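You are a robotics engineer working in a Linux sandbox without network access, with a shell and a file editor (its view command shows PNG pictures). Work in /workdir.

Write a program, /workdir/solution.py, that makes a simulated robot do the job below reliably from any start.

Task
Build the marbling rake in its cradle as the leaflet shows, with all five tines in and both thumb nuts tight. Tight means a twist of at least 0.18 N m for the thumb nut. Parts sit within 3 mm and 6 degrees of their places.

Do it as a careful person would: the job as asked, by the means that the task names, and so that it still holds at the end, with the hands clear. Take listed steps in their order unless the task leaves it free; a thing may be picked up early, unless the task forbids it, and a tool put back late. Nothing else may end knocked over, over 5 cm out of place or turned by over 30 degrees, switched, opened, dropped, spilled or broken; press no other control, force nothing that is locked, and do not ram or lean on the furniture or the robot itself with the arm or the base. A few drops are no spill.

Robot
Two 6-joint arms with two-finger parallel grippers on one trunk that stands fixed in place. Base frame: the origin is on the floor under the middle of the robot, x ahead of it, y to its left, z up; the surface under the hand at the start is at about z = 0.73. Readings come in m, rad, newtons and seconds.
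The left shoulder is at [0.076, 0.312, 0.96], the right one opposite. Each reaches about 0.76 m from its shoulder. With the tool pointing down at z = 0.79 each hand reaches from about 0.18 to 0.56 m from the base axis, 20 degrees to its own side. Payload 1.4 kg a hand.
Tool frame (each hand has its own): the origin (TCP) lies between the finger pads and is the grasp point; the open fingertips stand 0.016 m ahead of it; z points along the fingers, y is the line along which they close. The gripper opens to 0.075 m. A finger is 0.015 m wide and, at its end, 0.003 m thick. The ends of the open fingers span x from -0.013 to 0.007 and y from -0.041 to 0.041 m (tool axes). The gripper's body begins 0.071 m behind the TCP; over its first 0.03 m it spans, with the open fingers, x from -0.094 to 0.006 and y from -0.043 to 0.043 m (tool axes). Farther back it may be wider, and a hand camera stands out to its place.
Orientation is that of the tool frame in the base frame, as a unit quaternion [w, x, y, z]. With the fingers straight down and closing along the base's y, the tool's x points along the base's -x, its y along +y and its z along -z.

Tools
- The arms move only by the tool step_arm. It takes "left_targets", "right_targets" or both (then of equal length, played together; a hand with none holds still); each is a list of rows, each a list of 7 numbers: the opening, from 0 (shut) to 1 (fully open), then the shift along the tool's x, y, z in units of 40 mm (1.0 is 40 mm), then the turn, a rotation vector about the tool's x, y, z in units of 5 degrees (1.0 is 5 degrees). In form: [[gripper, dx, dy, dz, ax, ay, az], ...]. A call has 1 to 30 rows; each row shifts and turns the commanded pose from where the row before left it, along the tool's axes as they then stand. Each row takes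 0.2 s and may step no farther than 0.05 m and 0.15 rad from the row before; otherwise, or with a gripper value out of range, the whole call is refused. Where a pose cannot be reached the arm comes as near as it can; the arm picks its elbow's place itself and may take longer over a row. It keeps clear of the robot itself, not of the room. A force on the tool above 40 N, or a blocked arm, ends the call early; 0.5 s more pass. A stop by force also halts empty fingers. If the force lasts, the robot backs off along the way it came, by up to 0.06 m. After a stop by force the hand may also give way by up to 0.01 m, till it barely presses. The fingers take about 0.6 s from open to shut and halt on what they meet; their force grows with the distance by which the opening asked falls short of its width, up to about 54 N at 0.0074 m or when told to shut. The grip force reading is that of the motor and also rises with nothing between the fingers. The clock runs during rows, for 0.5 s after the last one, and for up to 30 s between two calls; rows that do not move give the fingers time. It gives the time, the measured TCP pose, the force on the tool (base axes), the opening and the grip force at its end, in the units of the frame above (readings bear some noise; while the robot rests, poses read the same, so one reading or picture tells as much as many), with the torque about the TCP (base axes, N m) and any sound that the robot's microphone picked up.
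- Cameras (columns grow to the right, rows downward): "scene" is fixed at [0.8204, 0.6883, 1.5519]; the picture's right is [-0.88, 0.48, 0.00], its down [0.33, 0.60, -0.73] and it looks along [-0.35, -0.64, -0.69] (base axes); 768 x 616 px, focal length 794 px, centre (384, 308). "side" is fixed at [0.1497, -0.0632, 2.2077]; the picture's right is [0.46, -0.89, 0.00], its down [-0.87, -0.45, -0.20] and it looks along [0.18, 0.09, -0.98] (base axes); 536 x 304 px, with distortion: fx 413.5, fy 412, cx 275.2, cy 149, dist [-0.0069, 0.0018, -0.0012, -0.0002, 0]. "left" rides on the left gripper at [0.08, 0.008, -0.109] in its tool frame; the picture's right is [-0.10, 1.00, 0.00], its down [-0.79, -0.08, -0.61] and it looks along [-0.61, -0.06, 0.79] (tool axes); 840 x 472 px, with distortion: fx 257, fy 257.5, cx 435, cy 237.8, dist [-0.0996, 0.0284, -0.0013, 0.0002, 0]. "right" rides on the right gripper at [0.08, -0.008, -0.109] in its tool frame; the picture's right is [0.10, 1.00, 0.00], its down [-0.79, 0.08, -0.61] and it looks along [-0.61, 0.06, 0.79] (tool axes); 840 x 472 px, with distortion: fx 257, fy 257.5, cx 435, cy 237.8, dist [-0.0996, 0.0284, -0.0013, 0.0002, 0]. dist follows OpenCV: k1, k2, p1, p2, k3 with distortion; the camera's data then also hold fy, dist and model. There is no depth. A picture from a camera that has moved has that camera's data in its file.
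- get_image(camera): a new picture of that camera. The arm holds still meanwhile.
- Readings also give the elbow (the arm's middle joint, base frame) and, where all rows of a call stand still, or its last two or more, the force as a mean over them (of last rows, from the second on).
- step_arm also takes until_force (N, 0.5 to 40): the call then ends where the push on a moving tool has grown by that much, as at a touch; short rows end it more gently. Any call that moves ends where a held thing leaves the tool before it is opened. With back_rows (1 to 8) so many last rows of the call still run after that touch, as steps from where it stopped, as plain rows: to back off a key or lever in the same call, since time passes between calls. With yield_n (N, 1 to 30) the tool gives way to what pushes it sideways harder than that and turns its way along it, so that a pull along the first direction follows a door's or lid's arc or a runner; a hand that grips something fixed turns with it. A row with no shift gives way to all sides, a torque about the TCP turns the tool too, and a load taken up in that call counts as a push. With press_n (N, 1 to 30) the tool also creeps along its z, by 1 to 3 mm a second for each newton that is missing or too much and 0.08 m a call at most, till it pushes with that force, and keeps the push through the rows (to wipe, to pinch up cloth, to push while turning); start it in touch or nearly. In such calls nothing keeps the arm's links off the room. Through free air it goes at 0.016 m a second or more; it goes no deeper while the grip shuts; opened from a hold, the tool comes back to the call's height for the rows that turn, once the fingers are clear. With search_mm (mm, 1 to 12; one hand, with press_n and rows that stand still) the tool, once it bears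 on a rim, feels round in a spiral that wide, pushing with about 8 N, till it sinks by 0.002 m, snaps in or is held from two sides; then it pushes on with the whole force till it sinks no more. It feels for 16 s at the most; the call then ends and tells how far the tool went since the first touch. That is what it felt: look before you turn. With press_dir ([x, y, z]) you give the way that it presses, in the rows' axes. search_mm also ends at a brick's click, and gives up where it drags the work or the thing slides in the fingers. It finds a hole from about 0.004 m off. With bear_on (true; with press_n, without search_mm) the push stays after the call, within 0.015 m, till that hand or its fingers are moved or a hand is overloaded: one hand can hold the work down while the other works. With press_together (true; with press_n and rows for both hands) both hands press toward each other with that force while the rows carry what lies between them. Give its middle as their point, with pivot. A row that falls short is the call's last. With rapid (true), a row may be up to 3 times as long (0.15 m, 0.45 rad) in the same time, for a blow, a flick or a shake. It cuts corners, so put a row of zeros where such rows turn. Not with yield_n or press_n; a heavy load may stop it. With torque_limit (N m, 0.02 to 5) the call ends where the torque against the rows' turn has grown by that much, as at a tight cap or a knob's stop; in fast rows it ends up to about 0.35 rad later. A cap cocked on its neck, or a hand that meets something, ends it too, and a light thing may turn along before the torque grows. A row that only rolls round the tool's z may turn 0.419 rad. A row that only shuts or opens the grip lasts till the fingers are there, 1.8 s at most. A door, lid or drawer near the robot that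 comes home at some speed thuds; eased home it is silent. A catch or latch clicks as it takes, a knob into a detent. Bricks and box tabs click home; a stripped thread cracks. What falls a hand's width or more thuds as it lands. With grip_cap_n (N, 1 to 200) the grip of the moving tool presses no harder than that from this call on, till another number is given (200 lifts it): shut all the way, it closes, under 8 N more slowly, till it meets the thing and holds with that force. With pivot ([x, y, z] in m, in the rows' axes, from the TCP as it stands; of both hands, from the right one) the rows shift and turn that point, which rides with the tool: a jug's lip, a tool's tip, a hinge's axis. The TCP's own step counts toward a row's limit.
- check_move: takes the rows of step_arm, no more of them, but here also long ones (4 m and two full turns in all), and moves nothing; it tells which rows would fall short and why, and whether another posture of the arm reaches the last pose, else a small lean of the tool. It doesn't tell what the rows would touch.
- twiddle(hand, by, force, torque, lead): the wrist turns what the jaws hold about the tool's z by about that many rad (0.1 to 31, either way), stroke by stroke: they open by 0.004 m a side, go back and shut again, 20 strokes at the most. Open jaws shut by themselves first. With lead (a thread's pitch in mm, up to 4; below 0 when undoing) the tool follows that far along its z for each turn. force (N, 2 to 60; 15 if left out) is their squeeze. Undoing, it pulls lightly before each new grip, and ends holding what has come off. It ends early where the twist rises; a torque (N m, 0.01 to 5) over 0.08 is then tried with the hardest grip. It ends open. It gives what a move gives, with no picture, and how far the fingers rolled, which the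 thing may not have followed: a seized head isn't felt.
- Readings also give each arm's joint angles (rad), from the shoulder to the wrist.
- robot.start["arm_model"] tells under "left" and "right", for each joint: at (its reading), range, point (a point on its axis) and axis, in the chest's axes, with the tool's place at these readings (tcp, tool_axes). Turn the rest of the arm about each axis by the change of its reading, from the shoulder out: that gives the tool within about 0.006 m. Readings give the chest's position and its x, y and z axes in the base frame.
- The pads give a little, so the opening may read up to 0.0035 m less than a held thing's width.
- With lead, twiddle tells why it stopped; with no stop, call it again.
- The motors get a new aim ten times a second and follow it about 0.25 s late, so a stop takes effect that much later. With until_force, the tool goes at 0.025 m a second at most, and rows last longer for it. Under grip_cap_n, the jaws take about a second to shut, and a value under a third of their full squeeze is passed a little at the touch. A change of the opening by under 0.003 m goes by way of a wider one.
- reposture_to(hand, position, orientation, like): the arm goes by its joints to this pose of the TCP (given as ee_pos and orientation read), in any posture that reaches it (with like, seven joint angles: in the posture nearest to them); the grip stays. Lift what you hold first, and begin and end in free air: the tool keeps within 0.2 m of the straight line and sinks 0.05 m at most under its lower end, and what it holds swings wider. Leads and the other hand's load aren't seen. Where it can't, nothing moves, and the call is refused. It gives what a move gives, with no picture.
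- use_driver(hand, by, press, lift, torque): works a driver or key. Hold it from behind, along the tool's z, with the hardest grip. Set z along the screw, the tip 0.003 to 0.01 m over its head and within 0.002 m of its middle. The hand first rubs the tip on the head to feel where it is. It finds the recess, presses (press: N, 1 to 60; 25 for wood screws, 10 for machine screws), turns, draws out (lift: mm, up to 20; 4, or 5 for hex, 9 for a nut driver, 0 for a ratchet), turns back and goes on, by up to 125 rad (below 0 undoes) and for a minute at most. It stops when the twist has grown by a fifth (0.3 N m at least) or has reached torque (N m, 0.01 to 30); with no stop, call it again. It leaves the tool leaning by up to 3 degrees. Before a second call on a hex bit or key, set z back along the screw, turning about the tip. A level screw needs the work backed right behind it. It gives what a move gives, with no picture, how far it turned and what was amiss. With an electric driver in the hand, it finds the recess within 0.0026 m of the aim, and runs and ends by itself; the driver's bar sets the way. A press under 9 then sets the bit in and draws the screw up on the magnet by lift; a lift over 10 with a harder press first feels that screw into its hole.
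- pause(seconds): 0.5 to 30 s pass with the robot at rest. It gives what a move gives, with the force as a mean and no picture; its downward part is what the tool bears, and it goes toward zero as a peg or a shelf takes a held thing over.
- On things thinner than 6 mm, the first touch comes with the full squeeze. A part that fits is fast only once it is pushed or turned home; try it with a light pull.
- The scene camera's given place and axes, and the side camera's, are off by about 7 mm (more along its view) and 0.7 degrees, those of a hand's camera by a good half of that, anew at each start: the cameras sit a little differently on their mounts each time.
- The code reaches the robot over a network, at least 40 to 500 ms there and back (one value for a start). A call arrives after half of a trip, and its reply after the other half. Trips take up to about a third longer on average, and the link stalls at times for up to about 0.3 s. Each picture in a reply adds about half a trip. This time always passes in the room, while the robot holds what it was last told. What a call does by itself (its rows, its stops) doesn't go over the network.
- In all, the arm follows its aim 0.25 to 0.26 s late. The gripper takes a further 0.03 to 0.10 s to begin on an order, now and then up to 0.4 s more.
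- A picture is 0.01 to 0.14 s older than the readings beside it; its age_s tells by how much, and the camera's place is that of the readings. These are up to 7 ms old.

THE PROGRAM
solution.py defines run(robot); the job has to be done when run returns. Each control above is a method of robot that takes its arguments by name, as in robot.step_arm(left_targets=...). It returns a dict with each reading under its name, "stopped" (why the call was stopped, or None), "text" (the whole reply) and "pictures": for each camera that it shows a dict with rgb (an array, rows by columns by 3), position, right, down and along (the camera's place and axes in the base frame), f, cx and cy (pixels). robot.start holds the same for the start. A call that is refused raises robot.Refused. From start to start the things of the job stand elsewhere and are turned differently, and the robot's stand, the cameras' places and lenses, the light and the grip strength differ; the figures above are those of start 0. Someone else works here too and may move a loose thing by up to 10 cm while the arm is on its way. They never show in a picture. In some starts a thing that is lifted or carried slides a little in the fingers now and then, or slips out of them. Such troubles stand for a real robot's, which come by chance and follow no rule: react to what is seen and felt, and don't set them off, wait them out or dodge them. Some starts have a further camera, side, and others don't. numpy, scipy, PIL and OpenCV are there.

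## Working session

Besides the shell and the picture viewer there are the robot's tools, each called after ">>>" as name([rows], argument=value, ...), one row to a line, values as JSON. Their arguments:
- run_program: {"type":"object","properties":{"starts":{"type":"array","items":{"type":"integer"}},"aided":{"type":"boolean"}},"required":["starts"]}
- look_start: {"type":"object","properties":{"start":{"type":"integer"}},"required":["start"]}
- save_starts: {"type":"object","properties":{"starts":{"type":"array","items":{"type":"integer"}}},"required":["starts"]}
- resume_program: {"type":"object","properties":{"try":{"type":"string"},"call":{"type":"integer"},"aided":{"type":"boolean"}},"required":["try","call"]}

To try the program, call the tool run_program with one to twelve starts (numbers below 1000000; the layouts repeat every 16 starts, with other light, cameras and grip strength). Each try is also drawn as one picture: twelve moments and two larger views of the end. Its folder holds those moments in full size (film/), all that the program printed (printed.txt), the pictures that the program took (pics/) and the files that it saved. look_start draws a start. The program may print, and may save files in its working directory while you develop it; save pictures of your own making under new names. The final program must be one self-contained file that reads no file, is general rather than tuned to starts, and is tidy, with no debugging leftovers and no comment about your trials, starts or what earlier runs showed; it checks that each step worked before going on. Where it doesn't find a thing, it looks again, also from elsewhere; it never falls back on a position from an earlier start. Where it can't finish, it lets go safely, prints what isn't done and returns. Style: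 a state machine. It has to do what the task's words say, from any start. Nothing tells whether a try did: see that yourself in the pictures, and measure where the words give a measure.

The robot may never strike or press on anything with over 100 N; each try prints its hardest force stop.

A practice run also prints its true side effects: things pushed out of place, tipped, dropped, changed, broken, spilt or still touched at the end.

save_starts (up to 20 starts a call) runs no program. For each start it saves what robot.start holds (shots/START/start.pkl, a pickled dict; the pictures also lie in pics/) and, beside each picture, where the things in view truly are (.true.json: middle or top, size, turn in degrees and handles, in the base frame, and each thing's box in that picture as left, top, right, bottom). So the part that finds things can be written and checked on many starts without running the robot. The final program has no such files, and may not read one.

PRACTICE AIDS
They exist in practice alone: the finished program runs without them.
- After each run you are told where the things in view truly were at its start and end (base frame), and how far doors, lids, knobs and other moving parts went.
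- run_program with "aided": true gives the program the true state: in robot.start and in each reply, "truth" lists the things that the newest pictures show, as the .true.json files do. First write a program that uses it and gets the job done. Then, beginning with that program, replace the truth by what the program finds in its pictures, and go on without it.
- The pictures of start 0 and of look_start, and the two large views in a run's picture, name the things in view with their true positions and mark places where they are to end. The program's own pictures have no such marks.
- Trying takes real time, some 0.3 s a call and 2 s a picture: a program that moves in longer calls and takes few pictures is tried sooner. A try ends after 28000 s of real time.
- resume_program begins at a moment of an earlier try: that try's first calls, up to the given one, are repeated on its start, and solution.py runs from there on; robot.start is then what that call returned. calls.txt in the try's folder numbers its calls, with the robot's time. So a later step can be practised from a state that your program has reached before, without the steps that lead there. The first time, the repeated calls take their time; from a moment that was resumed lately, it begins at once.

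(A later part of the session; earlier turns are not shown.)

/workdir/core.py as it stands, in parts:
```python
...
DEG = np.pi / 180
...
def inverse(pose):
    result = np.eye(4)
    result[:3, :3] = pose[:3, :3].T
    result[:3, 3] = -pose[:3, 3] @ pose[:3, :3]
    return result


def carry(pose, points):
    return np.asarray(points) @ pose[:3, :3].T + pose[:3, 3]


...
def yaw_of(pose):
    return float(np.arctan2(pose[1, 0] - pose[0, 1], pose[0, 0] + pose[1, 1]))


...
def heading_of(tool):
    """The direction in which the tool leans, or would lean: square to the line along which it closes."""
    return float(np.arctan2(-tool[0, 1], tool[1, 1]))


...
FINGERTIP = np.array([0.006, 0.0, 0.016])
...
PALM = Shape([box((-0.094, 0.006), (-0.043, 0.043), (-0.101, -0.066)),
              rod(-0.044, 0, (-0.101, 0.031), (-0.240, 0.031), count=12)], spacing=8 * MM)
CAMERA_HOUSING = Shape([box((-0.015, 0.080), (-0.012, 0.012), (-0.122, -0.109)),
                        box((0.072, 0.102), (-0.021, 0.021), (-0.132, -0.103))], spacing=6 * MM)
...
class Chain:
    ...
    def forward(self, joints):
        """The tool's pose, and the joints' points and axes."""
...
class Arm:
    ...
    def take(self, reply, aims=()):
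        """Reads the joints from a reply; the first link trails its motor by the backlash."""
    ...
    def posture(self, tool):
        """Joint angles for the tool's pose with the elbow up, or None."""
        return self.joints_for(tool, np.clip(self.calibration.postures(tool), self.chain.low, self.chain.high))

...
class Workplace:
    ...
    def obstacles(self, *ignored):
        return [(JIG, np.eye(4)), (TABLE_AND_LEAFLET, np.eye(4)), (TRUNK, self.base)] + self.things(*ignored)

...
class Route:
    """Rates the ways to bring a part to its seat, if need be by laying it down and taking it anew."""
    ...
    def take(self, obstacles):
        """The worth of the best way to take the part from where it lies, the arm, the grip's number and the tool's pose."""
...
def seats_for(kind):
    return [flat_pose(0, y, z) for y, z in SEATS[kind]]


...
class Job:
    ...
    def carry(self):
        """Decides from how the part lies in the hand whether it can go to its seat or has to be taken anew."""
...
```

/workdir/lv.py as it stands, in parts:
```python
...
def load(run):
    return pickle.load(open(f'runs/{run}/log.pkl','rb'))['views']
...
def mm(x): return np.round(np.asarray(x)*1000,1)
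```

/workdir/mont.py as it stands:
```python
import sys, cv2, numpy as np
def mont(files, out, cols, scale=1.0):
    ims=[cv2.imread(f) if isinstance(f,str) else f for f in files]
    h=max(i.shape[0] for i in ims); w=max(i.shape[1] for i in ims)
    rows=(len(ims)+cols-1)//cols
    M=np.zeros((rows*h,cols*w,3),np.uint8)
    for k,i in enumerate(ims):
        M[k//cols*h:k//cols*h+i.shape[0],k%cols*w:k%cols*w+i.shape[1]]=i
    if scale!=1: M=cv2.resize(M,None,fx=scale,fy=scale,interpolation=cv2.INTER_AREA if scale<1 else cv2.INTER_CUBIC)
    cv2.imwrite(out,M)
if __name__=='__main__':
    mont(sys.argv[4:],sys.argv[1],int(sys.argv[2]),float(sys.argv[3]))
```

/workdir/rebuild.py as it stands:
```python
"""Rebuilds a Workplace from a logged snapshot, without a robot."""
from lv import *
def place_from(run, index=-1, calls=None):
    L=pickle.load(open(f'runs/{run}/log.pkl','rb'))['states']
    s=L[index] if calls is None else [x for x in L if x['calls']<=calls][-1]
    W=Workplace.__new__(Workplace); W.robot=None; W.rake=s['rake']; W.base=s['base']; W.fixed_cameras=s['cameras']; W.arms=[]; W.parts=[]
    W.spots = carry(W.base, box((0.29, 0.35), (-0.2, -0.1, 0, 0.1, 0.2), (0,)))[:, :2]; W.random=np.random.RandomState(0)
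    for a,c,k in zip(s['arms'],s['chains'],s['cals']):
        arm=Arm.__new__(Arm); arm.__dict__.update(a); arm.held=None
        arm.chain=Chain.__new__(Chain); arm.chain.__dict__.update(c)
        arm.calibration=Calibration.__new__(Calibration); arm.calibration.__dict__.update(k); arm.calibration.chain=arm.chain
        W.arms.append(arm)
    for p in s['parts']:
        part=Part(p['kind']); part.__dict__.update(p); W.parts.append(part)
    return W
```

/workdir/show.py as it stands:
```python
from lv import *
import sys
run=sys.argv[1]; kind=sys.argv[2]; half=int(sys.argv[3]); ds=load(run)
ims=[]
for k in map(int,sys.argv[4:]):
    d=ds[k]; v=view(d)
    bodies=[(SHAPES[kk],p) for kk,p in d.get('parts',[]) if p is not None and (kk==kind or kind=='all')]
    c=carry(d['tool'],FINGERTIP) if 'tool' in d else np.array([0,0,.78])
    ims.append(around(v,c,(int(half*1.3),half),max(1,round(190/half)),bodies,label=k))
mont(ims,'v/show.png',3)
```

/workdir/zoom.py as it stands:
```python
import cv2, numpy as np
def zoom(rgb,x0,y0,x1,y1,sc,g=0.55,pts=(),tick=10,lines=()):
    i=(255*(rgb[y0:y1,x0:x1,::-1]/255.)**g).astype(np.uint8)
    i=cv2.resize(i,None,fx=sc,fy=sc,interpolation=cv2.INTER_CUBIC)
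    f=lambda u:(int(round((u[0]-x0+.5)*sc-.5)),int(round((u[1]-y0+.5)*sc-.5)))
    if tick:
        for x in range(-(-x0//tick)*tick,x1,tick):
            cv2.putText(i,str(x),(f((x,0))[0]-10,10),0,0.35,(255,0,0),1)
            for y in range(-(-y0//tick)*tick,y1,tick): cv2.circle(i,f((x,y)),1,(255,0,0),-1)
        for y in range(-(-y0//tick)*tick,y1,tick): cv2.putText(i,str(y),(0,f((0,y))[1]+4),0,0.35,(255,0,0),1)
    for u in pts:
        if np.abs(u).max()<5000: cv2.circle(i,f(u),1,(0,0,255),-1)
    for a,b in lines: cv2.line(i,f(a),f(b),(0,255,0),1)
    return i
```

```bash
cd /workdir && cat lv.py | head -30; cat > t22.py <<'E'
from rebuild import *
for run,c in (('024_start43',279),('024_start47',285)):
    W=place_from(run,calls=c); h=W.parts[5]; B=inverse(W.base)
    print('handle base',(B@h.pose)[:3,3],yaw_of(B@h.pose)/DEG)
    r=Route(W,h,seats_for('handle')[0]); w,arm,g,tool=r.take(W.obstacles(h))
    print(w,arm.side,g); T=B@tool
    print('tcp',T[:3,3],'cam',carry(T,CAMERA_HOUSING.pieces[1]).min(0),carry(T,CAMERA_HOUSING.pieces[1]).max(0),'palm',carry(T,np.vstack(PALM.pieces)).min(0))
    j=arm.posture(tool); print('joints',j, 'from', arm.joints); print(arm.chain.forward(j)[1]); print(arm.chain.low,arm.chain.high)
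    W2=place_from(run,calls=c+3); a=W2.arms[1]; print('after',a.joints,(B@a.tool)[:3,3], carry(B@a.tool,CAMERA_HOUSING.pieces[1]).min(0),carry(B@a.tool,CAMERA_HOUSING.pieces[1]).max(0))
E
python t22.py; grep -n -A3 "^280\|^281\|^282" runs/024_start43/calls.txt | cut -c1-200 | head
```

```text
import pickle,cv2,numpy as np
from core import *
import core
from zoom import zoom
from mont import mont
np.set_printoptions(suppress=True,linewidth=200,precision=2)
def load(run):
    return pickle.load(open(f'runs/{run}/log.pkl','rb'))['views']
def view(d):
    rgb=cv2.imdecode(np.frombuffer(d['png'],np.uint8),1)[...,::-1].copy()
    P=d['pose']
    v=View(dict(rgb=rgb,position=P[:3,3],right=P[:3,0],down=P[:3,1],along=P[:3,2],f=d['focal'][0],fy=d['focal'][1],cx=d['centre'][0]+.5,cy=d['centre'][1]+.5,dist=d['lens']))
    if 'tool' in d: v.blockers=hand_bodies(d['tool'],d['opening'])
    v.d=d
    return v
def around(v,point,half,sc,bodies=(),g=0.6,flip=True,label=None,pts=()):
    u=v.project(np.array(point)).round().astype(int)
    hx,hy=(half,half) if np.isscalar(half) else half
    x0=int(np.clip(u[0]-hx,0,v.size[0]-2*hx));y0=int(np.clip(u[1]-hy,0,v.size[1]-2*hy))
    P=[v.project(np.array(p)) for p in pts]
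    for sh,po in bodies:
        p,_=v.edge_samples(sh,po)
        if len(p): P+=list(v.project(p))
    i=zoom(v.rgb,x0,y0,x0+2*hx,y0+2*hy,sc,g,pts=P,tick=0)
    if flip: i=i[::-1,::-1].copy()
    if label is not None: cv2.putText(i,str(label),(3,14),0,0.5,(0,0,255),1)
    return i
def mm(x): return np.round(np.asarray(x)*1000,1)
handle base [ 0.29 -0.2   0.73] 89.57663491116764
1.284025957533917 right 25
tcp [ 0.29 -0.2   0.77] cam [ 0.27 -0.36  0.8 ] [ 0.31 -0.32  0.84] palm [ 0.24 -0.33  0.82]
joints [ 0.13  0.24  2.57  0.21  0.93 -1.38] from [-0.18  0.33  2.51  0.38  0.99  1.39]
[[ 0.06 -0.3   0.92]
 [ 0.08 -0.3   0.96]
 [ 0.14 -0.29  1.22]
 [ 0.28 -0.27  1.  ]
 [ 0.33 -0.26  0.94]
 [ 0.29 -0.25  0.9 ]]
[-2.58 -1.54  0.03 -1.54  0.03 -2.06] [3.02 2.06 3.05 1.54 3.11 2.06]
after [-0.04 -0.13  2.51  0.75  0.96  0.2 ] [ 0.22 -0.2   0.88] [ 0.11 -0.28  0.96] [ 0.15 -0.22  1.01]
handle base [ 0.29 -0.2   0.73] 90.27613555179744
1.2947473756811458 right 25
tcp [ 0.29 -0.2   0.77] cam [ 0.27 -0.36  0.8 ] [ 0.31 -0.32  0.84] palm [ 0.25 -0.33  0.82]
joints [ 0.13  0.24  2.55  0.21  0.93 -1.46] from [-0.16  0.31  2.51  0.37  1.01  1.34]
[[ 0.06 -0.3   0.92]
 [ 0.08 -0.3   0.96]
 [ 0.14 -0.29  1.22]
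 [ 0.28 -0.27  1.01]
 [ 0.33 -0.27  0.94]
 [ 0.29 -0.25  0.9 ]]
[-2.58 -1.54  0.03 -1.54  0.03 -2.06] [3.02 2.06 3.05 1.54 3.11 2.06]
after [-0.04 -0.14  2.5   0.74  0.97  0.17] [ 0.22 -0.2   0.88] [ 0.11 -0.27  0.97] [ 0.15 -0.22  1.02]
280:280 444.3 s step_arm
281:281 450.9 s step_arm
282:282 451.8 s reposture_to
283-283 454.3 s step_arm
284-284 457.1 s step_arm
285-285 462.5 s step_arm
```

```bash
cd /workdir && awk '/^== CHOOSE .* c277/,/^== SCREW/' runs/024_start40/dev.txt | grep -v "^[0-9]* [lr] \(align\)" | grep -v "^     measure" | cut -c1-200 | head -130
```

```text
== CHOOSE thumb nut c277 t768
   plan part=thumb nut worth=0.12 arm=right g=20 heading=57 lean=49 side=0 fitting=True
== TAKE thumb nut c277 t774
114 r take c281 0.76  [ 1.1 -0.4  1. ] 
   at grip miss=[ 0.2  0.8  0.2  5.8  1.4 -0.5]
117 r take c288 0.88  [-0.4  0.  -0.4] 
118 r measure_grip c290 0.86  [ 0.4 -0.1 -0.2] held 0.82/62  [-0.  -0.1  0.  -1.4 -1.8  1.7]
== CARRY thumb nut c290 t804
   carry seat=0.0 rest=0.01
== LAY_DOWN thumb nut c290 t804
119 r lay_down c292 0.89  [ 0.1 -0.2  0.1] held 0.72/61  [-0.1  0.   0.   0.2  2.6 -0.3]
121 r lay_down c296 0.88  [0.  0.2 0.2] held 0.79/62  [ 0.  -0.   0.1  0.1 -0.6 -0.1]
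   laid at=[ 1.5  2.5  0.5  8.7 -3.3 -2.3]
122 r lay_down c299 0.87  [-0.3 -0.5 -1.2] 
== CHOOSE thumb nut c299 t826
   plan part=thumb nut worth=0.09 arm=left g=129 heading=60 lean=40 side=0 fitting=True
== TAKE thumb nut c299 t830
123 l take c304 0.78  [ 1.8  0.1 -0.2] 
   at grip miss=[-0.4 -0.4  1.2  8.4  2.4 -7.6]
128 l take c319 0.82  [-0.3  0.1 -0.2] 
129 l measure_grip c321 0.81  [ 0.3 -0.3 -0.4] held 0.85/71  [ 0.   0.   0.1  0.3 -0.3  0.2]
== CARRY thumb nut c321 t876
   carry seat=0.0 rest=0.01
== LAY_DOWN thumb nut c321 t876
130 l lay_down c324 0.81  [ 0.6 -0.6 -0.3] held 0.85/71  [-0.  -0.   0.   0.2  0.4  0.1]
132 l lay_down c328 0.74  [0.3 0.4 0.1] held 0.80/71  [ 0.   0.  -0.   0.1  0.4  0.1]
   laid at=[ 1.5 -0.7  3.5  5.   2.8 -2.3]
133 l lay_down c331 0.84  [-0.4 -0.4  0.1] 
== CHOOSE thumb nut c331 t907
   plan part=thumb nut worth=0.09 arm=left g=129 heading=60 lean=40 side=0 fitting=True
== TAKE thumb nut c331 t910
134 l take c335 0.79  [-0.5 -0.2 -1. ] 
   at grip miss=[-0.1  0.2  0.8 10.7  2.2 -8. ]
139 l take c351 0.86  [ 0.4  0.8 -0.1] 
140 l measure_grip c353 0.80  [ 0.5  0.  -1.7] held 0.90/71  [-0.  -0.  -0.   0.2  0.5  0.2]
== CARRY thumb nut c353 t952
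   carry seat=0.0 rest=0.02
== LAY_DOWN thumb nut c353 t952
141 l lay_down c356 0.84  [-0.6 -0.6  0.7] held 0.87/71  [-0.  -0.   0.  -0.1  0.1 -0. ]
143 l lay_down c360 0.75  [ 0.3  0.1 -0.2] held 0.84/71  [ 0.   0.   0.   0.1 -0.3  0.1]
   laid at=[ 0.4  0.2  3.5  5.1  3.4 -4.9]
144 l lay_down c363 0.86  [-0.3 -0.9  0.1] 
== CHOOSE thumb nut c363 t983
   plan part=thumb nut worth=0.09 arm=left g=129 heading=60 lean=40 side=0 fitting=True
== TAKE thumb nut c363 t985
145 l take c367 0.77  [-0.5  0.  -1.4] 
   at grip miss=[ 0.2 -0.7  1.2  9.3 -0.4  0.8]
149 l take c379 0.84  [ 0.3  0.8 -0. ] 
150 l measure_grip c381 0.79  [ 0.3 -0.2 -0.6] held 0.85/67  [ 0.   0.   0.   0.1 -0.5  0.1]
== CARRY thumb nut c381 t1023
   carry seat=0.0 rest=0.02
== LAY_DOWN thumb nut c381 t1023
151 l lay_down c383 0.80  [ 0.2 -0.3  0. ] held 0.84/67  [ 0.   0.  -0.   0.2 -0.2  0.2]
153 l lay_down c387 0.83  [-0.  -0.1  0.2] held 0.79/67  [ 0.   0.  -0.1  0.  -0.3  0. ]
   laid at=[-0.3 -0.4  2.9 -1.2  1.9 -1.6]
154 l lay_down c390 0.82  [ 0.3 -0.1 -0.9] 
== CHOOSE thumb nut c390 t1045
   plan part=thumb nut worth=0.09 arm=left g=129 heading=60 lean=40 side=0 fitting=True
== TAKE thumb nut c390 t1049
155 l take c393 0.80  [0.1 0.1 0.2] 
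   at grip miss=[ -0.7   0.8   0.8  16.4   0.5 -10.4]
159 l take c405 0.80  [-0.   0.  -0.1] 
160 l measure_grip c407 0.77  [ 0.5 -0.1 -0.5] held 0.81/70  [-0.   0.  -0.   0.   0.1  0. ]
== CARRY thumb nut c407 t1079
   carry seat=0.0 rest=0.02
== LAY_DOWN thumb nut c407 t1079
161 l lay_down c409 0.79  [ 0.2 -0.5 -0. ] held 0.80/71  [ 0.   0.  -0.   0.3 -0.4  0.3]
163 l lay_down c413 0.80  [0.4 0.1 0.3] held 0.80/72  [ 0.  -0.  -0.1 -0.  -0.2 -0. ]
   laid at=[ 1.1 -0.   2.9 -2.  -2.5 -1.8]
164 l lay_down c416 0.79  [ 0.1 -0.2 -1.5] 
== CHOOSE thumb nut c416 t1096
   plan part=thumb nut worth=0.09 arm=left g=129 heading=-75 lean=40 side=0 fitting=True
== TAKE thumb nut c416 t1100
165 l take c420 0.87  [ 0.6 -0.3  1.5] 
   at grip miss=[-0.7  0.1  1.7 -6.1  0.4  4.2]
169 l take c435 0.74  [-0.2  0.1 -0.2] 
170 l measure_grip c437 0.87  [ 0.5  0.2 -0.5] held 0.83/68  [-0.  -0.  -0.   0.1  0.6  0.1]
== CARRY thumb nut c437 t1138
   carry seat=0.0 rest=0.14
== LAY_DOWN thumb nut c437 t1138
171 l lay_down c440 0.85  [-2.1  3.1 -1.7] held 0.92/67  [ 0.   0.1 -0.   0.6  0.9  0.5]
173 l lay_down c444 0.81  [-0.1 -0.2  0.1] held 0.96/67  [-0.   0.   0.   0.8  1.5  0.6]
   laid at=[  2.3  -3.8   0.3 -20.4  -9.   -2.9]
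174 l lay_down c447 0.83  [ 0.1  0.1 -0.2] 
Setback: the thumb nut is not where it was
== RECOVER thumb nut c447 t1171
== SEEK thumb nut c449 t1174
177 l look_at c455 0.89  [ 1.3 -0.4  1.1] 
178 r look_at c459 0.79  [0.1 1.5 1.2] 
   exact kind=nut score=0.64 at=[-190.6   -1.1  744.7] tilt=90 support=0.8 count=181 n=2 near=2 looks=1
== CHOOSE thumb nut c459 t1198
   plan part=thumb nut worth=0.85 arm=left g=102 heading=30 lean=18 side=9 fitting=True
== TAKE thumb nut c459 t1201
179 l take c463 0.81  [ 1.8 -0.3 -0. ] 
   at grip miss=[ 0.5 -0.6  0.4  8.2 -6.6 -7.1]
184 l take c473 0.85  [ 0.2  0.1 -0.1] 
185 l measure_grip c475 0.87  [ 0.3 -0.  -0.5] held 0.88/78  [-0.  -0.1  0.1  0.5 -2.8 -1.6]
== CARRY thumb nut c475 t1238
   carry seat=0.98 rest=0.07
== FIT thumb nut c475 t1238
186 l bring_to_seat c478 0.82  [-0.9  0.1 -1.6] held 0.78/78  [-0.1 -0.   0.1  0.3 -3.1 -0.9]
191 l let_down c495 0.84  [ 0.2 -0.   0.7] held 0.79/73  [-0.   0.   0.   0.2 -0.9 -0.7]
   down to=-7.0 farther=1.0 off=[ 0.9  0.6 -3.6]
192 l fit c499 0.82  [-1.   0.8 -3.5] 
   fitted off=[-0.3  0.1 -1.  -0.2 -1.2 -5.4] support=0.7200000286102295 count=75
== CHOOSE thumb nut c499 t1297
== SCREW thumb nut c499 t1297
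```

```bash
cd /workdir && cat > t23.py <<'E'
from lv import *
ds=load('024_start40')
for k in (170,171,172,173,174,177,178,179):
    d=ds[k]; t=d['tool']; n=[p for kk,p in d['parts'] if kk=='nut']
    print(k,d['tag'],'tip',mm(carry(t,FINGERTIP)),'head',round(heading_of(t)/DEG),'z',t[:3,2],'open',mm(d['opening']),[None if p is None else (mm(p[:3,3]),p[:3,2].round(2)) for p in n][1])
    print('       ',[None if p is None else (mm(p[:3,3]),p[:3,2].round(2)) for p in n][0])
E
python t23.py; python show.py 024_start40 nut 110 171 173 174
```

```text
170 measure_grip tip [-203.1  142.6  769.8] head -75 z [-0.15  0.6  -0.78] open 26.9 (array([-201.9,  137.8,  777.9]), array([ 0.02, -0.02, -1.  ]))
        (array([  0.3,  78.2, 826.7]), array([-0.,  0.,  1.]))
171 lay_down tip [-207.5   39.   767.3] head 30 z [ 0.75  0.23 -0.62] open 26.9 (array([-215.1,   36.2,  772.2]), array([ 0.87,  0.5 , -0.01]))
        (array([  0.3,  78.2, 826.7]), array([-0.,  0.,  1.]))
172 align tip [-206.1   37.6  746.3] head 30 z [ 0.75  0.23 -0.62] open 26.9 (array([-213.6,   34.9,  751.3]), array([ 0.87,  0.5 , -0.01]))
        (array([  0.3,  78.2, 826.7]), array([-0.,  0.,  1.]))
173 lay_down tip [-203.8   35.4  739.9] head 30 z [ 0.76  0.22 -0.61] open 26.9 (array([-211.4,   32.7,  744.7]), array([ 0.87,  0.5 , -0.  ]))
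        (array([  0.3,  78.2, 826.7]), array([-0.,  0.,  1.]))
174 lay_down tip [-200.7   32.2  778.4] head 30 z [ 0.76  0.22 -0.61] open 38.9 (array([-211.4,   32.7,  744.4]), array([0.87, 0.5 , 0.  ]))
        (array([  0.3,  78.2, 826.7]), array([-0.,  0.,  1.]))
177 look_at tip [-184.5  128.9  852.9] head 18 z [ 0.45  0.31 -0.84] open 75.0 None
        (array([  0.3,  78.2, 826.7]), array([-0.,  0.,  1.]))
178 look_at tip [-85.9 -17.4 862.1] head 70 z [ 0.54  0.3  -0.79] open 75.0 None
        (array([  0.3,  78.2, 826.7]), array([-0.,  0.,  1.]))
179 take tip [-182.8    3.4  778.5] head 29 z [-0.29  0.   -0.96] open 40.9 (array([-190.6,   -1.1,  744.7]), array([ 0.87,  0.49, -0.  ]))
        (array([  0.3,  78.2, 826.7]), array([-0.,  0.,  1.]))
```

View /workdir/v/show.png

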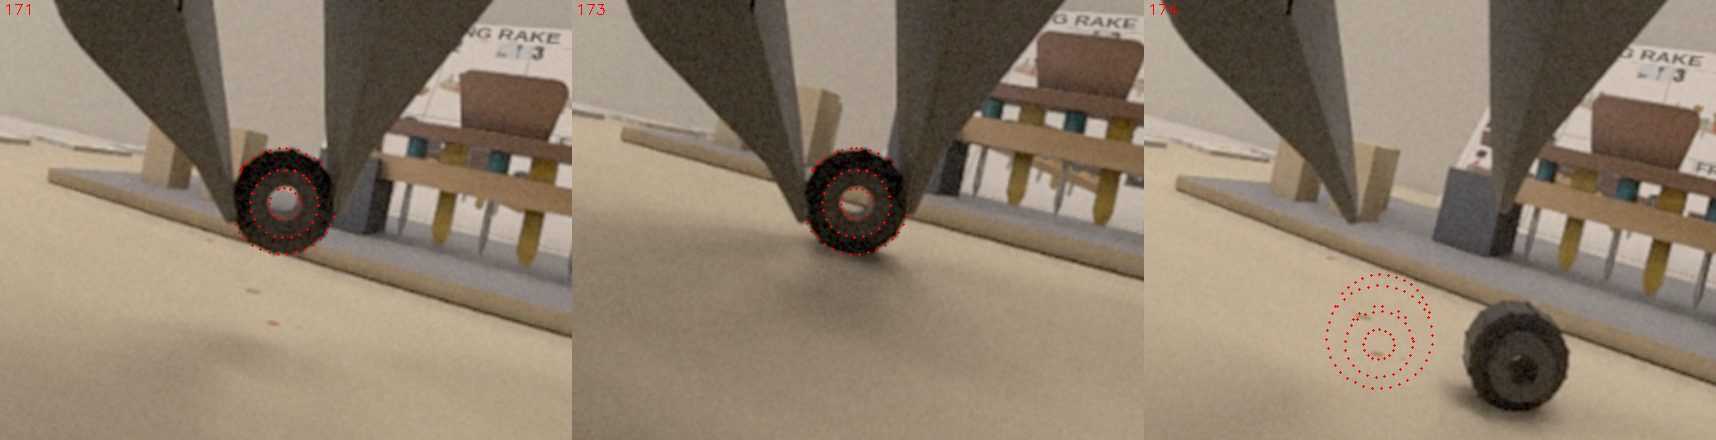

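```bash
cd /workdir && awk '/^== SEEK/,/c213/' runs/024_start37/dev.txt | cut -c1-170 | head -150
```

```text
== SEEK None c20 t72
10 r look_at c22 0.71  [-0.   0.9 -4. ] 
   exact kind=handle score=1.32 at=[  99.3 -226.3  740.6] tilt=1 support=0.8 count=211 n=1 near=0 looks=1
11 r look_at c25 0.97  [ 2.5 -1.2  0.3] 
   exact kind=nut score=1.61 at=[-63.1  47.7 741.2] tilt=1 support=0.85 count=180 n=3 near=0 looks=1
12 r look_at c28 0.91  [-1.3 -1.6 -0.4] 
   exact kind=nut score=1.45 at=[ 10.  130.7 747.7] tilt=2 support=0.6 count=94 n=2 near=0 looks=1
13 l look_at c31 0.91  [0.6 1.  0.8] 
   exact kind=nut score=1.48 at=[ 20.8 132.2 759.2] tilt=168 support=0.47 count=180 n=3 near=0 looks=2
   exact kind=nut score=1.08 at=[ 21.5 132.1 740.9] tilt=1 support=0.84 count=145 n=3 near=0 looks=2
== CHOOSE None c31 t227
   plan part=round tine worth=0.96 arm=right g=44 heading=0 lean=40 side=0 fitting=True
== TAKE round tine c31 t240
14 r take c35 0.92  [-1.3  1.   0.7] 
     measure round 0.96/28 [-0.1 -0.1 -0.3 -0.  -0.1 -0.1] z 792.7
     measure nut 0.82/17 [-0.4 -0.4 -0.   0.1 -0.5 -0.2] z 740.9
15 r align c37 0.91  [-0.4  0.9  0.3] 
     measure round 0.85/28 [ 0.   0.  -0.   0.  -0.2 -0. ] z 792.7
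16 r align c39 0.88  [-0.1  0.3 -0.2] 
     measure round 0.83/30 [-0.  -0.  -0.1  0.  -0.1 -0. ] z 792.6
17 r align c42 0.88  [ 0.  -0.6 -0.6] 
     measure round 0.80/30 [ 0.   0.1 -0.   0.  -0.2  0. ] z 792.5
   at grip miss=[-0.2 -0.2 -1.1 10.2 -3.6 -0.8]
   slow grasp opening=25.7 width=14.0
Setback: the round tine did not come between the fingers
== RECOVER round tine c46 t274
== SEEK round tine c48 t280
20 l look_at c53 0.89  [-0.8  0.5 -0.6] 
   exact kind=round score=1.15 at=[-32.6 220.7 790. ] tilt=4 support=0.87 count=23 n=1 near=1 looks=1
== CHOOSE round tine c53 t296
   plan part=round tine worth=0.57 arm=left g=56 heading=-99 lean=68 side=-4 fitting=True
== TAKE round tine c53 t299
21 l take c57 0.74  [2.  1.  0.7] 
     measure round 0.13/18 [0. 0. 0. 0. 0. 0.] z 790.0
Setback: the round tine is not where it was
== RECOVER round tine c57 t315
== SEEK round tine c59 t317
24 l look_at c65 0.89  [-1.1 -0.4 -0.9] 
   exact kind=round score=1.15 at=[-30.9 219.3 788.5] tilt=15 support=0.78 count=23 n=1 near=1 looks=1
== CHOOSE round tine c65 t334
   plan part=round tine worth=1.0 arm=right g=40 heading=0 lean=30 side=0 fitting=True
== TAKE round tine c65 t338
25 r take c69 0.86  [ 0.8 -0.6  0.5] 
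     measure round 0.92/25 [-0.2 -0.1 -0.3  0.  -0.  -0.1] z 792.7
     measure nut 0.90/72 [-0.1  0.2  0.2  1.6  0.9 -0.6] z 741.4
     measure nut 0.91/53 [ 0.3  0.5  0.2 -1.3  1.9  0.2] z 741.1
26 r align c72 0.85  [-0.2  0.6  0.3] 
     measure round 0.85/27 [-0.  -0.2 -0.1  0.1 -0.1 -0.1] z 792.7
27 r align c74 0.83  [-0.2  0.  -0.1] 
     measure round 0.76/29 [-0.   0.  -0.1  0.  -0.1 -0. ] z 792.6
28 r align c76 0.83  [ 0.3 -0.3 -0.5] 
     measure round 0.89/28 [ 0.  -0.   0.   0.1 -0.1 -0. ] z 792.6
   at grip miss=[-0.5 -0.1  0.4  5.4 -3.1  2. ]
29 r take c78 0.85  [-0.1  0.1 -0. ] 
     measure round 1.00/10 [0. 0. 0. 0. 0. 0.] z 792.6
30 r measure_grip c80 0.91  [ 0.  -0.2 -0.5] held 0.81/58  [-0.3  0.2 -0.1 -1.8 -2.   1.1]
== CARRY round tine c80 t374
   carry seat=1.0 rest=0.0
== FIT round tine c80 t374
31 r bring_to_seat c82 0.91  [ 0.4 -0.1  0.7] held 1.00/57  [-0.1  0.3 -0.  -1.6 -1.4  1. ]
32 r align c84 0.93  [-0.1  0.2 -0.2] held 1.00/57  [-0.   0.   0.   0.3 -1.2 -0.2]
33 r align c89 0.92  [-0.2 -0.  -0.1] held 0.98/57  [-0.1  0.1  0.  -0.8 -1.9  0.4]
34 r align c91 0.92  [ 0.3  0.1 -0. ] held 0.96/57  [ 0.   0.  -0.   0.   0.7 -0.1]
35 r let_down c93 0.91  [0.  0.1 0.2] held 0.96/52  [-0.1  0.   0.  -1.1 -1.4  0.6]
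   down to=-7.0 farther=0.0 off=[ 0.2  0.3 -5. ]
36 r let_down c95 0.88  [0.1 0.1 0.1] held 0.98/44  [-0.  -0.   0.  -0.8 -1.4  0.4]
   down to=-15.0 farther=0.0 off=[  0.6   0.2 -13.8]
37 r let_down c97 0.84  [-0.  -0.2  0.1] held 0.92/27  [ 0.2 -0.1  0.1  1.2  0.8 -0.8]
   down to=-52.5 farther=0.0 off=[  0.5   0.  -50.2]
38 r fit c100 0.89  [ 0.1 -0.2 -1.1] 
     measure round 0.87/37 [ 0.  -0.1 -0.6 -0.3 -0.4 -0. ] z 794.5
   fitted off=[-0.2 -0.  -0.6 -0.3 -0.3 -0.8] support=0.8721601963043213 count=37
== CHOOSE round tine c100 t415
   plan part=round tine worth=0.97 arm=right g=40 heading=0 lean=30 side=0 fitting=True
== TAKE round tine c100 t417
39 r take c103 0.81  [-0.7 -0.2 -0. ] 
     measure round 0.91/23 [-0.  -0.3 -0.1  0.  -0.  -0.2] z 792.9
     measure handle 0.92/153 [ 0.6 -4.   0.3 -3.   6.2  1.4] z 740.9
40 r align c105 0.83  [ 0.1  0.2 -0.1] 
     measure round 0.83/26 [ 0.   0.1  0.1 -0.1 -0.3  0. ] z 793.0
41 r align c108 0.83  [-0.   0.1 -0.3] 
     measure round 0.90/30 [-0.   0.1  0.  -0.  -0.3  0. ] z 793.0
42 r align c110 0.82  [-0.2  0.4  0.3] 
     measure round 0.83/41 [ 0.1 -0.2  0.2 -0.  -0.3 -0.1] z 793.2
43 r align c115 0.81  [ 0.1 -0.1 -0.6] 
     measure round 0.93/40 [ 0.1  0.1  0.1 -0.  -0.3  0.1] z 793.2
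   at grip miss=[ 1.  -0.4 -0.1 -2.4 -9.4 -2.5]
44 r take c118 0.85  [-0.1 -0.1 -0. ] 
     measure round 1.00/19 [  0.3  -0.4  -0.1   1.2 -16.8   0. ] z 793.2
45 r measure_grip c120 0.88  [-0.2 -0.5  0. ] held 0.91/56  [ 0.1  0.  -0.   0.9  3.  -0.5]
== CARRY round tine c120 t451
   carry seat=0.96 rest=0.0
== FIT round tine c120 t451
46 r bring_to_seat c122 0.91  [0.4 2.3 1.4] held 0.87/55  [ 0.   0.2 -0.   0.7  0.8 -0.2]
47 r align c124 0.90  [-0.1  0.2 -0.4] held 0.84/56  [ 0.   0.1 -0.   1.9  0.6 -1. ]
48 r align c127 0.90  [ 0.1  0.1 -0. ] held 0.85/55  [-0.   0.  -0.   1.8  0.9 -1. ]
49 r let_down c129 0.87  [-0.3  0.2  0.8] held 0.85/53  [-0.   0.  -0.   1.4  0.1 -0.8]
   down to=-7.0 farther=0.0 off=[-2.2 -0.4 -0.2]
50 r bring_to_seat c131 0.89  [-0.3  1.  -1.4] held 0.86/57  [ 0.1  0.  -0.   2.1  1.7 -1.2]
51 r align c133 0.88  [ 0.3 -1.   0.1] held 0.84/58  [ 0.   0.  -0.   0.3  0.7 -0.1]
52 r let_down c135 0.88  [0.5 0.  1.1] held 0.90/50  [-0.1 -0.  -0.   0.5 -1.2 -0.3]
   down to=-7.0 farther=0.0 off=[-0.2 -0.3 -6.1]
53 r let_down c137 0.89  [-0.1 -0.3 -0. ] held 0.93/41  [ 0.  -0.1  0.  -0.3 -0.7  0.1]
   down to=-15.0 farther=0.0 off=[ -0.1  -0.5 -14.5]
54 r let_down c139 0.86  [-0.5 -0.3 -0.2] held 0.72/25  [-0.1 -0.2 -0.   0.7 -0.1 -0.6]
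   down to=-52.5 farther=0.0 off=[ -0.1  -0.6 -50. ]
55 r fit c142 0.89  [ 0.1  0.2 -0.9] 
     measure round 0.90/31 [-0.2 -0.3 -0.5 -0.7 -1.  -0.2] z 794.6
   fitted off=[-0.2 -0.6 -0.5 -0.4 -1.1 -0.2] support=0.9032257795333862 count=31
== CHOOSE round tine c142 t505
   plan part=round tine worth=0.33 arm=left g=46 heading=-66 lean=56 side=-12 fitting=True
== TAKE round tine c142 t507
56 l take c146 0.77  [0.6 0.7 0.2] 
     measure round 0.26/27 [0. 0. 0. 0. 0. 0.] z 788.5
Setback: the round tine is not where it was
== RECOVER round tine c146 t518
== SEEK round tine c148 t521
59 l look_at c154 0.93  [-0.7 -0.6 -0.4] 
   exact kind=round score=1.21 at=[-32.8 221.2 790.3] tilt=3 support=0.92 count=26 n=1 near=1 looks=1
== CHOOSE round tine c154 t535
   plan part=round tine worth=0.52 arm=right g=40 heading=85 lean=33 side=1 fitting=True
== TAKE round tine c154 t539
60 r take c158 0.96  [ 1.5 -0.6  0.3] 
     measure round 0.28/25 [0. 0. 0. 0. 0. 0.] z 790.3
Setback: the round tine is not where it was
== RECOVER round tine c158 t551
== SEEK round tine c160 t554
63 l look_at c165 0.87  [0.  0.5 0.2] 
   exact kind=round score=1.18 at=[-33.3 221.7 789.4] tilt=11 support=0.85 count=25 n=1 near=1 looks=1
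== CHOOSE round tine c165 t569
   plan part=round tine worth=0.49 arm=left g=56 heading=-2 lean=61 side=-6 fitting=True
== TAKE round tine c165 t571
64 l take c168 0.83  [-0.6 -1.1 -0.8] 
     measure round 0.30/18 [0. 0. 0. 0. 0. 0.] z 789.4
Setback: the round tine is not where it was
== RECOVER round tine c168 t578
== SEEK round tine c170 t580
67 r look_at c176 0.86  [-0.4 -0.1 -0.1] 
   exact kind=round score=1.13 at=[-34.8 219.8 791.2] tilt=6 support=0.89 count=27 n=1 near=1 looks=1
== CHOOSE round tine c176 t594
   plan part=round tine worth=0.66 arm=right g=40 heading=44 lean=24 side=0 fitting=True
== TAKE round tine c176 t596
68 r take c179 0.91  [ 0.1  0.1 -0.1] 
     measure round 0.75/24 [ 0.   0.4  0.4  0.2 -0.2  0.1] z 791.5
     measure nut 0.85/72 [-0.4  0.   0.5  1.6  0.6  1.2] z 741.6
69 r align c181 0.90  [ 0.1  0.1 -0.2] 
     measure round 0.76/29 [-0.1 -0.1 -0.1  0.1 -0.1  0. ] z 791.4
70 r align c183 0.91  [-0.6 -0.3 -0.8] 
     measure round 0.87/30 [ 0.3  0.4  0.6  0.3 -0.2 -0. ] z 792.0
71 r align c185 0.89  [0.5 0.3 0.6] 
```

```bash
cd /workdir && cat src/b_search.py; sed -n 1,175p src/b_vision.py
```

```text
# ---------------------------------------------------------------- finding loose parts

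# A part's colour: rows (brightness, red over green, green over blue, offset) that are all above zero on it.
# The three are logarithms, taken against the grey board in the same picture.
TINTS = {"round": [(0, -10, 0, -3.0)],
         "flat": [(0, 0, 10, -6.8)],
         "handle": [(0, 20, 0, -3.5), (0, 20, -20, 1.3), (-10, 0, 0, -0.8)],
         "nut": [(-6, 0, 0, -2.2), (0, -20, 0, 3.0), (0, 10, 0, 2.5), (0, 0, -20, 3.8)]}
# How a part may come to rest: turns about its x and y in degrees.
RESTS = {"round": [(0, -84), (0, 0), (0, 180)],
         "flat": [(0, -84), (84, 0), (0, 0), (0, 180)],
         "handle": [(0, 0), (0, 100)],
         "nut": [(0, 0), (0, 35), (0, 90), (0, 180)]}
FIELD = np.array([(-0.36, -0.48), (0.22, 0.48)])
BOARD_POINTS = box(np.arange(-0.08, 0.151, 0.01), np.arange(-0.27, 0.271, 0.01), (BOARD_Z,))


def pieces_of(bodies):
    return [carry(pose, piece) for shape, pose in bodies for piece in shape.pieces]


def ground_under(points):
    x, y = points[..., 0], points[..., 1]
    return np.where((x > BOARD_X[0]) & (x < BOARD_X[1]) & (abs(y) < BOARD_Y[1]), BOARD_Z, TABLE_Z)


class Search:
    """Seeks a kind of part in any pose, by its colour and its edges in several pictures."""

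    def __init__(self, kind, things):
        self.kind, self.shape, self.things = kind, SHAPES[kind], things
        self.points, self.normals = self.shape.surface(90, 1 if kind in SEAT_YS else 2)
        self.middle, self.size = self.points.mean(0), np.linalg.norm(self.shape.high - self.shape.low)
        self.corners = np.vstack(self.shape.pieces)
        self.corners = self.corners[np.unique((self.corners / (5 * MM)).round(), axis=0, return_index=True)[1]]
        self.random = np.random.RandomState(0)
        self.pictures = []

    def add(self, view):
        """Takes in a picture: +1 where it shows the part's colour, -1 where not, and 0 where it cannot tell."""
        board = BOARD_POINTS[view.shows(BOARD_POINTS + MM * UP, [(JIG, np.eye(4))] + self.things)]
        if len(board) < 20 or not view.placed:
            return
        red, green, blue = np.moveaxis(2 * np.log(view.tone + 0.02), 2, 0)
        tints = np.dstack([(red + green + blue) / 3, red - green, green - blue])
        tints -= np.median(look_up(tints, view.project(board)[None])[0], axis=0)
        rows = np.array(TINTS[self.kind], np.float32)
        signs = (tints @ rows[:, :3].T + rows[:, 3]).min(2).clip(-1, 1)
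        alike = [thing for thing in self.things if thing[0] is self.shape]
        signs[view.cover(pieces_of(view.blockers), 4) | view.cover(pieces_of(alike) + DARK_PIECES * (self.kind == "nut"), 2)] = 0
        signs[view.cover(JIG.pieces[1:] + pieces_of(self.things), 1) & (signs < 0)] = 0
        self.pictures.append((view, signs))

    def colour_score(self, poses, pictures):
        points, normals = carry_each(poses, self.points), self.normals @ poses[:, :3, :3].transpose(0, 2, 1)
        total, weights = 0.0, 0.5
        for view, signs in pictures:
            sights = view.eye - carry_each(poses, self.middle[None])
            distances = np.linalg.norm(sights[:, 0], axis=1)
            shares = 4 * (normals * sights).sum(2).clip(0) / distances[:, None]
            seen = look_up(signs, view.project(points))
            weight = np.minimum(view.focal[0] / distances / 1300, 1.5)
            total, weights = total + weight * (shares * seen).mean(1), weights + 0.5 * weight * (shares * abs(seen)).mean(1)
        corners = carry_each(poses, self.corners)
        gaps = (corners[..., 2] - ground_under(corners)).min(1)
        return total / weights * (1 - np.clip(gaps / 0.04, 0, 0.3)) + np.minimum(gaps + 1.5 * MM, 0) / 0.01

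    def edge_score(self, poses, pictures, blur):
        total, order = 0.0, self.random.permutation(len(self.shape.points))
        for view, _ in pictures:
            eyes = np.einsum("kij,ki->kj", poses[:, :3, :3], view.eye - poses[:, :3, 3])
            chosen = order[np.argsort(~self.shape.outline(eyes)[:, order], axis=1, kind="stable")[:, :80]]
            points = carry_each(poses, self.shape.points[chosen])
            ways = doubled(view.normals(points, self.shape.tangents[chosen] @ poses[:, :3, :3].transpose(0, 2, 1)))
            total = total + (look_up(view.directions(blur), view.project(points)) * ways).sum(2).mean(1)
        return total / len(pictures)

    def attitudes(self, count, rests):
        """Axes in which the part may lie, near one of the ways in which it comes to rest."""
        random, rests = self.random, np.array(rests) * DEG
        wobble = random.normal(size=(count, 3)) * random.choice((0.02, 0.12, 0.3), (count, 1), p=(0.45, 0.35, 0.2))
        return (turn(UP * random.uniform(0, 2 * np.pi, (count, 1))) @ turn(wobble)
                @ turn(np.c_[rests[random.randint(len(rests), size=count)], np.zeros(count)]))

    def guesses(self, view, signs, count):
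        """Poses that would put the part on pixels of its colour."""
        pixels = np.argwhere(signs > 0.5)[:, ::-1]
        if len(pixels) < 8:
            return np.zeros((0, 4, 4))
        count *= 4
        rays, axes = view.rays(pixels[self.random.randint(len(pixels), size=count)]), self.attitudes(count, RESTS[self.kind])
        offsets = np.einsum("kij,kj->ki", axes, self.points[self.random.randint(len(self.points), size=count)])
        heights = self.random.choice((TABLE_Z, BOARD_Z, RAKE_Z, 0.82), count, p=(0.4, 0.45, 0.075, 0.075))
        heights += offsets[:, 2] - (axes[:, 2] @ self.corners.T).min(1)
        places = view.eye + rays * ((view.eye[2] - heights) / np.maximum(-rays[:, 2], 0.01))[:, None] - offsets
        inside = ((places[:, :2] > FIELD[0]) & (places[:, :2] < FIELD[1])).all(1)
        return poses_of(places, axes)[inside][:count // 4]

    def evolve(self, poses, score, steps, kept):
        """Keeps the best poses and shakes them, less and less; gives the last of them, best first, and the best score."""
        for step in steps:
            best = poses[np.argsort(-score(poses, step))[:kept]]
            poses = np.repeat(best, 7, axis=0)
            shakes = self.random.normal(size=(len(poses), 6)) * step * self.random.uniform(0, 1.5, (len(poses), 1))
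            axes = turn(shakes[:, 3:] * 2.5 / self.size) @ poses[:, :3, :3]
            middles = carry_each(poses, self.middle[None])[:, 0] + shakes[:, :3]
            poses = np.vstack([best, poses_of(middles - axes @ self.middle, axes)])
        scores = score(poses, steps[-1])
        return poses[np.argsort(-scores)], scores.max()

    def roughly(self):
        """The most likely pose by colour alone, and its score; None where no picture shows the colour."""
        poses = np.vstack([np.zeros((0, 4, 4))] + [self.guesses(*picture, 4000 // len(self.pictures)) for picture in self.pictures])
        if not len(poses):
            return None, 0.0
        poses, score = self.evolve(poses, lambda poses, _: self.colour_score(poses, self.pictures), np.multiply((6, 5, 4, 3, 2, 2, 1), MM), 100)
        return poses[0], score

    def close_pictures(self, pose):
        """Up to three pictures that show the part in this pose well, the best first."""
        points, rated = carry(pose, self.points[::3]) + 2 * MM * UP, []
        for view, signs in self.pictures:
            share = view.shows(points, [(JIG, np.eye(4))] + self.things).mean()
            rated.append((share * view.focal[0] / np.linalg.norm(view.eye - points.mean(0)), view, signs))
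        rated.sort(key=lambda entry: -entry[0])
        return [(view, signs) for worth, view, signs in rated[:3] if worth > 36 / min(self.size, 0.06)]

    def rule_out(self, pose):
        for view, signs in self.pictures:
            signs[view.cover(pieces_of([(self.shape, pose)]), 2) & (signs > 0)] = 0

    def exactly(self, pose, pictures):
        """The fit of the part's edges near a rough pose, whose axes may be wrong."""
        def score(poses, step):
            return self.colour_score(poses, pictures) + 4 * self.edge_score(poses, pictures, 1 + 600 * step)

        fits, middle = [], carry(pose, self.middle)
        for axes in [np.tile(pose[:3, :3], (40, 1, 1))] + [self.attitudes(600, [rest]) for rest in RESTS[self.kind]]:
            poses = poses_of(middle - axes @ self.middle + self.random.normal(size=(len(axes), 3)) * 1.5 * MM, axes)
            best = self.evolve(poses, score, np.multiply((3, 2, 2, 1.5, 1, 0.7, 0.5), MM), 40)[0][0]
            fits.append(Fit(self.shape, best, [view for view, _ in pictures], spread(2 * MM, 0.06),
                            carry(best, self.middle), [(JIG, np.eye(4))] + self.things).refine(3))
        return max(fits, key=lambda fit: fit.support * fit.count ** 0.3)
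# ---------------------------------------------------------------- pictures

class View:
    """A picture with its lens and the camera's pose."""

    def __init__(self, picture):
        self.rgb = np.asarray(picture["rgb"])
        self.size = np.array(self.rgb.shape[1::-1])
        self.pose = pose_of(picture["position"], np.array([picture["right"], picture["down"], picture["along"]]).T)
        self.focal = np.array([picture["f"], picture.get("fy", picture["f"])], float)
        self.centre = np.array([picture["cx"], picture["cy"]]) - 0.5
        self.lens = np.array(picture.get("dist", np.zeros(5)), float)
        self.tone = cv2.GaussianBlur(np.sqrt(self.rgb.astype(np.float32) / 255), (0, 0), 0.7)
        self.blockers, self.placed, self.doubt = [], True, np.zeros((6, 6))
        self._directions = None
        steps = np.linalg.norm(self.tone[::3, 1::3][:, :-1] - self.tone[::3, 2::3][:, :len(self.tone[0, 1::3]) - 1], axis=2)
        self.faint = float(np.clip(3.5 * np.median(steps), 0.008, 0.03))

    @property
    def eye(self):
        return self.pose[:3, 3]

    def project(self, points):
        local = (points - self.eye) @ self.pose[:3, :3]
        depth = np.maximum(local[..., 2], 1e-3)
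        x, y = np.clip(local[..., 0] / depth, -3, 3), np.clip(local[..., 1] / depth, -3, 3)
        k1, k2, p1, p2, k3 = self.lens
        r2 = x * x + y * y
        gain = 1 + r2 * (k1 + r2 * (k2 + r2 * k3))
        return np.stack([x * gain + 2 * p1 * x * y + p2 * (r2 + 2 * x * x),
                         y * gain + p1 * (r2 + 2 * y * y) + 2 * p2 * x * y], -1) * self.focal + self.centre

    def rays(self, pixels):
        matrix = np.array([[self.focal[0], 0, self.centre[0]], [0, self.focal[1], self.centre[1]], [0, 0, 1]])
        flat = cv2.undistortPointsIter(np.array(pixels, float).reshape(-1, 1, 2), matrix, self.lens, None, None,
                                       (cv2.TERM_CRITERIA_COUNT, 40, 0)).reshape(-1, 2)
        rays = np.c_[flat, np.ones(len(flat))] @ self.pose[:3, :3].T
        return rays / np.linalg.norm(rays, axis=1, keepdims=True)

    def frames(self, points, border=4):
        pixels = self.project(points)
        ahead = (points - self.eye) @ self.pose[:3, 2] > 0.02
        return ahead & (pixels > border).all(-1) & (pixels < self.size - 1 - border).all(-1)

    def unhidden(self, points, bodies, margin=0.5 * MM):
        free = np.ones(len(points), bool)
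        for shape, pose in bodies:
            back = inverse(pose)
            free[free] = ~shape.hides(carry(back, points[free]), carry(back, self.eye), margin)
        return free

    def shows(self, points, bodies):
        return self.frames(points) & self.unhidden(points, bodies + self.blockers)

    def doubt_at(self, point):
        """The covariance of the camera's twist, taken about another point."""
        lever = np.eye(6)
        lever[:3, 3:] = np.cross(np.eye(3), point - self.eye).T
        return lever @ self.doubt @ lever.T

    def normals(self, points, tangents):
        step = self.project(points + 1e-4 * tangents) - self.project(points)
        return step[..., ::-1] * [-1, 1] / (np.linalg.norm(step, axis=-1, keepdims=True) + 1e-12)

    def cover(self, pieces, margin):
        """A mask of the pixels that show any of the convex pieces, widened by so many pixels."""
        mask = np.zeros(self.rgb.shape[:2], np.uint8)
        for vertices in pieces:
            points = np.vstack([vertices, *((1 - share) * vertices + share * vertices[k] for share in (1 / 3, 2 / 3)
                                            for k in range(0, len(vertices), len(vertices) // 8 + 1))])
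            points = points[(points - self.eye) @ self.pose[:3, 2] > 0.01]
            if len(points):
                cv2.fillConvexPoly(mask, cv2.convexHull(self.project(points).round().astype(np.int32)), 1)
        return cv2.dilate(mask, np.ones((2 * margin + 1,) * 2, np.uint8)) > 0

    def edge_samples(self, shape, pose, others=(), border=4):
        """Points and tangents of a shape's edges that this picture should show, a few pixels apart."""
        eye = carry(inverse(pose), self.eye)
        chosen = np.flatnonzero(shape.outline(eye))
        chosen = chosen[self.frames(carry(pose, shape.points[chosen]), border)]
        points, tangents = carry(pose, shape.points[chosen]), shape.tangents[chosen] @ pose[:3, :3].T
        slope = np.arctan2(*self.normals(points, tangents).T) % np.pi
        cells = np.c_[self.project(points) // 4, slope // 0.8]
        order = np.argsort(np.linalg.norm(points - self.eye, axis=1))
        seen = order[~shape.hides(shape.points[chosen[order]], eye, -0.1 * MM)]
        seen = seen[np.unique(cells[seen], axis=0, return_index=True)[1]]
        seen = seen[self.unhidden(points[seen], others, 0.0)]
        seen = seen[self.unhidden(points[seen], self.blockers, 1.2 * MM)]
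        return points[seen], tangents[seen]

    def edges_near(self, pixels, normals, reach):
        """For each pixel the offsets along its normal of the three strongest edges, and their weights."""
        offsets = np.arange(-reach - 1, reach + 1.01, 0.5)
        across = normals[:, ::-1] * [1, -1]
        profile = 0
        for aside in (-1.2, 0, 1.2):
            spots = (pixels[:, None] + aside * across[:, None] + offsets[:, None] * normals[:, None]).astype(np.float32)
            profile = profile + cv2.remap(self.tone, spots, None, cv2.INTER_CUBIC, borderMode=cv2.BORDER_REPLICATE) / 3
        contrast = np.linalg.norm(profile[:, 2:] - profile[:, :-2], axis=2)
        slope = np.linalg.norm(profile[:, 2:] ** 2 - profile[:, :-2] ** 2, axis=2)
        before, here, after = slope[:, :-2], slope[:, 1:-1], slope[:, 2:]
        strength = np.where((here >= before) & (here > after), contrast[:, 1:-1], 0)
        places = offsets[2:-2] + 0.25 * np.clip((before - after) / np.minimum(before - 2 * here + after, -1e-9), -1, 1)
        best = np.argsort(-strength, axis=1)[:, :3]
        strength = np.take_along_axis(strength, best, 1)
        return np.take_along_axis(places, best, 1), np.clip((strength / self.faint - 0.5) / 1.5, 0, 1)

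    def directions(self, blur):
        """The edges' directions as doubled angles, blurred."""
        if self._directions is None:
            smooth = cv2.GaussianBlur(self.tone, (0, 0), 0.8)
            gx, gy = (cv2.Sobel(smooth, cv2.CV_32F, *order) / 8 for order in ((1, 0), (0, 1)))
            xx, yy, xy = (gx * gx).sum(2), (gy * gy).sum(2), (gx * gy).sum(2)
            self._directions = np.dstack([xx - yy, 2 * xy]) / (xx + yy + self.faint ** 2)[..., None]
        return cv2.GaussianBlur(self._directions, (0, 0), blur)


def doubled(normals):
    x, y = normals[..., 0], normals[..., 1]
    return np.stack([x * x - y * y, 2 * x * y], -1)


def look_up(image, pixels):
    """The image's values at pixels of the shape (rows, columns, 2); zero outside it."""
    pixels = pixels.astype(np.float32)
    return np.concatenate([cv2.remap(image, pixels[k:k + 30000], None, cv2.INTER_LINEAR)
                           for k in range(0, len(pixels), 30000)])


def twisted(points, twists, centre):
    """The points under each of several twists."""
    return (points - centre) @ turn(twists[:, 3:]).transpose(0, 2, 1) + centre + twists[:, None, :3]


class Fit:
    """Aligns a shape's edges with those in some pictures, by a twist about a centre."""

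    PIXEL_NOISE = 1.0

    def __init__(self, shape, pose, views, prior, centre=None, others=()):
        self.shape, self.start, self.views, self.prior, self.others = shape, pose, views, prior, others
        self.centre = pose[:3, 3].copy() if centre is None else np.array(centre)
        self.twist = np.zeros(6)
        self.information = np.zeros((6, 6))
        self.support, self.count = 0.0, 0

    @property
    def pose(self):
        return displaced(self.start, self.twist, self.centre)

    @property
    def covariance(self):
        return np.linalg.inv(self.information + np.linalg.inv(self.prior))

    def _samples(self, border):
        """Per picture: the visible edge points, carried back to the starting pose, and their normals."""
        pose = self.pose
        back = self.start @ inverse(pose)
        for view in self.views:
            points, tangents = view.edge_samples(self.shape, pose, self.others, border)
            if len(points) > 3:
                yield view, carry(back, points), view.normals(points, tangents)

    def search(self, blurs=(8, 6, 4, 4, 3, 3, 2, 1.5), tries=900, seed=0):
        """A rough search through the prior's range, by drawing twists and keeping the best."""
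        random = np.random.RandomState(seed)
        samples = []
        for view, points, normals in self._samples(-20):
            few = random.permutation(len(points))[:200]
            samples.append((view, points[few], doubled(normals[few])))
        if not samples:
            return self
        mean, covariance, stiffness = self.twist, self.prior, np.linalg.inv(self.prior)
        for blur in blurs:
            twists = random.multivariate_normal(mean, covariance, tries)
```

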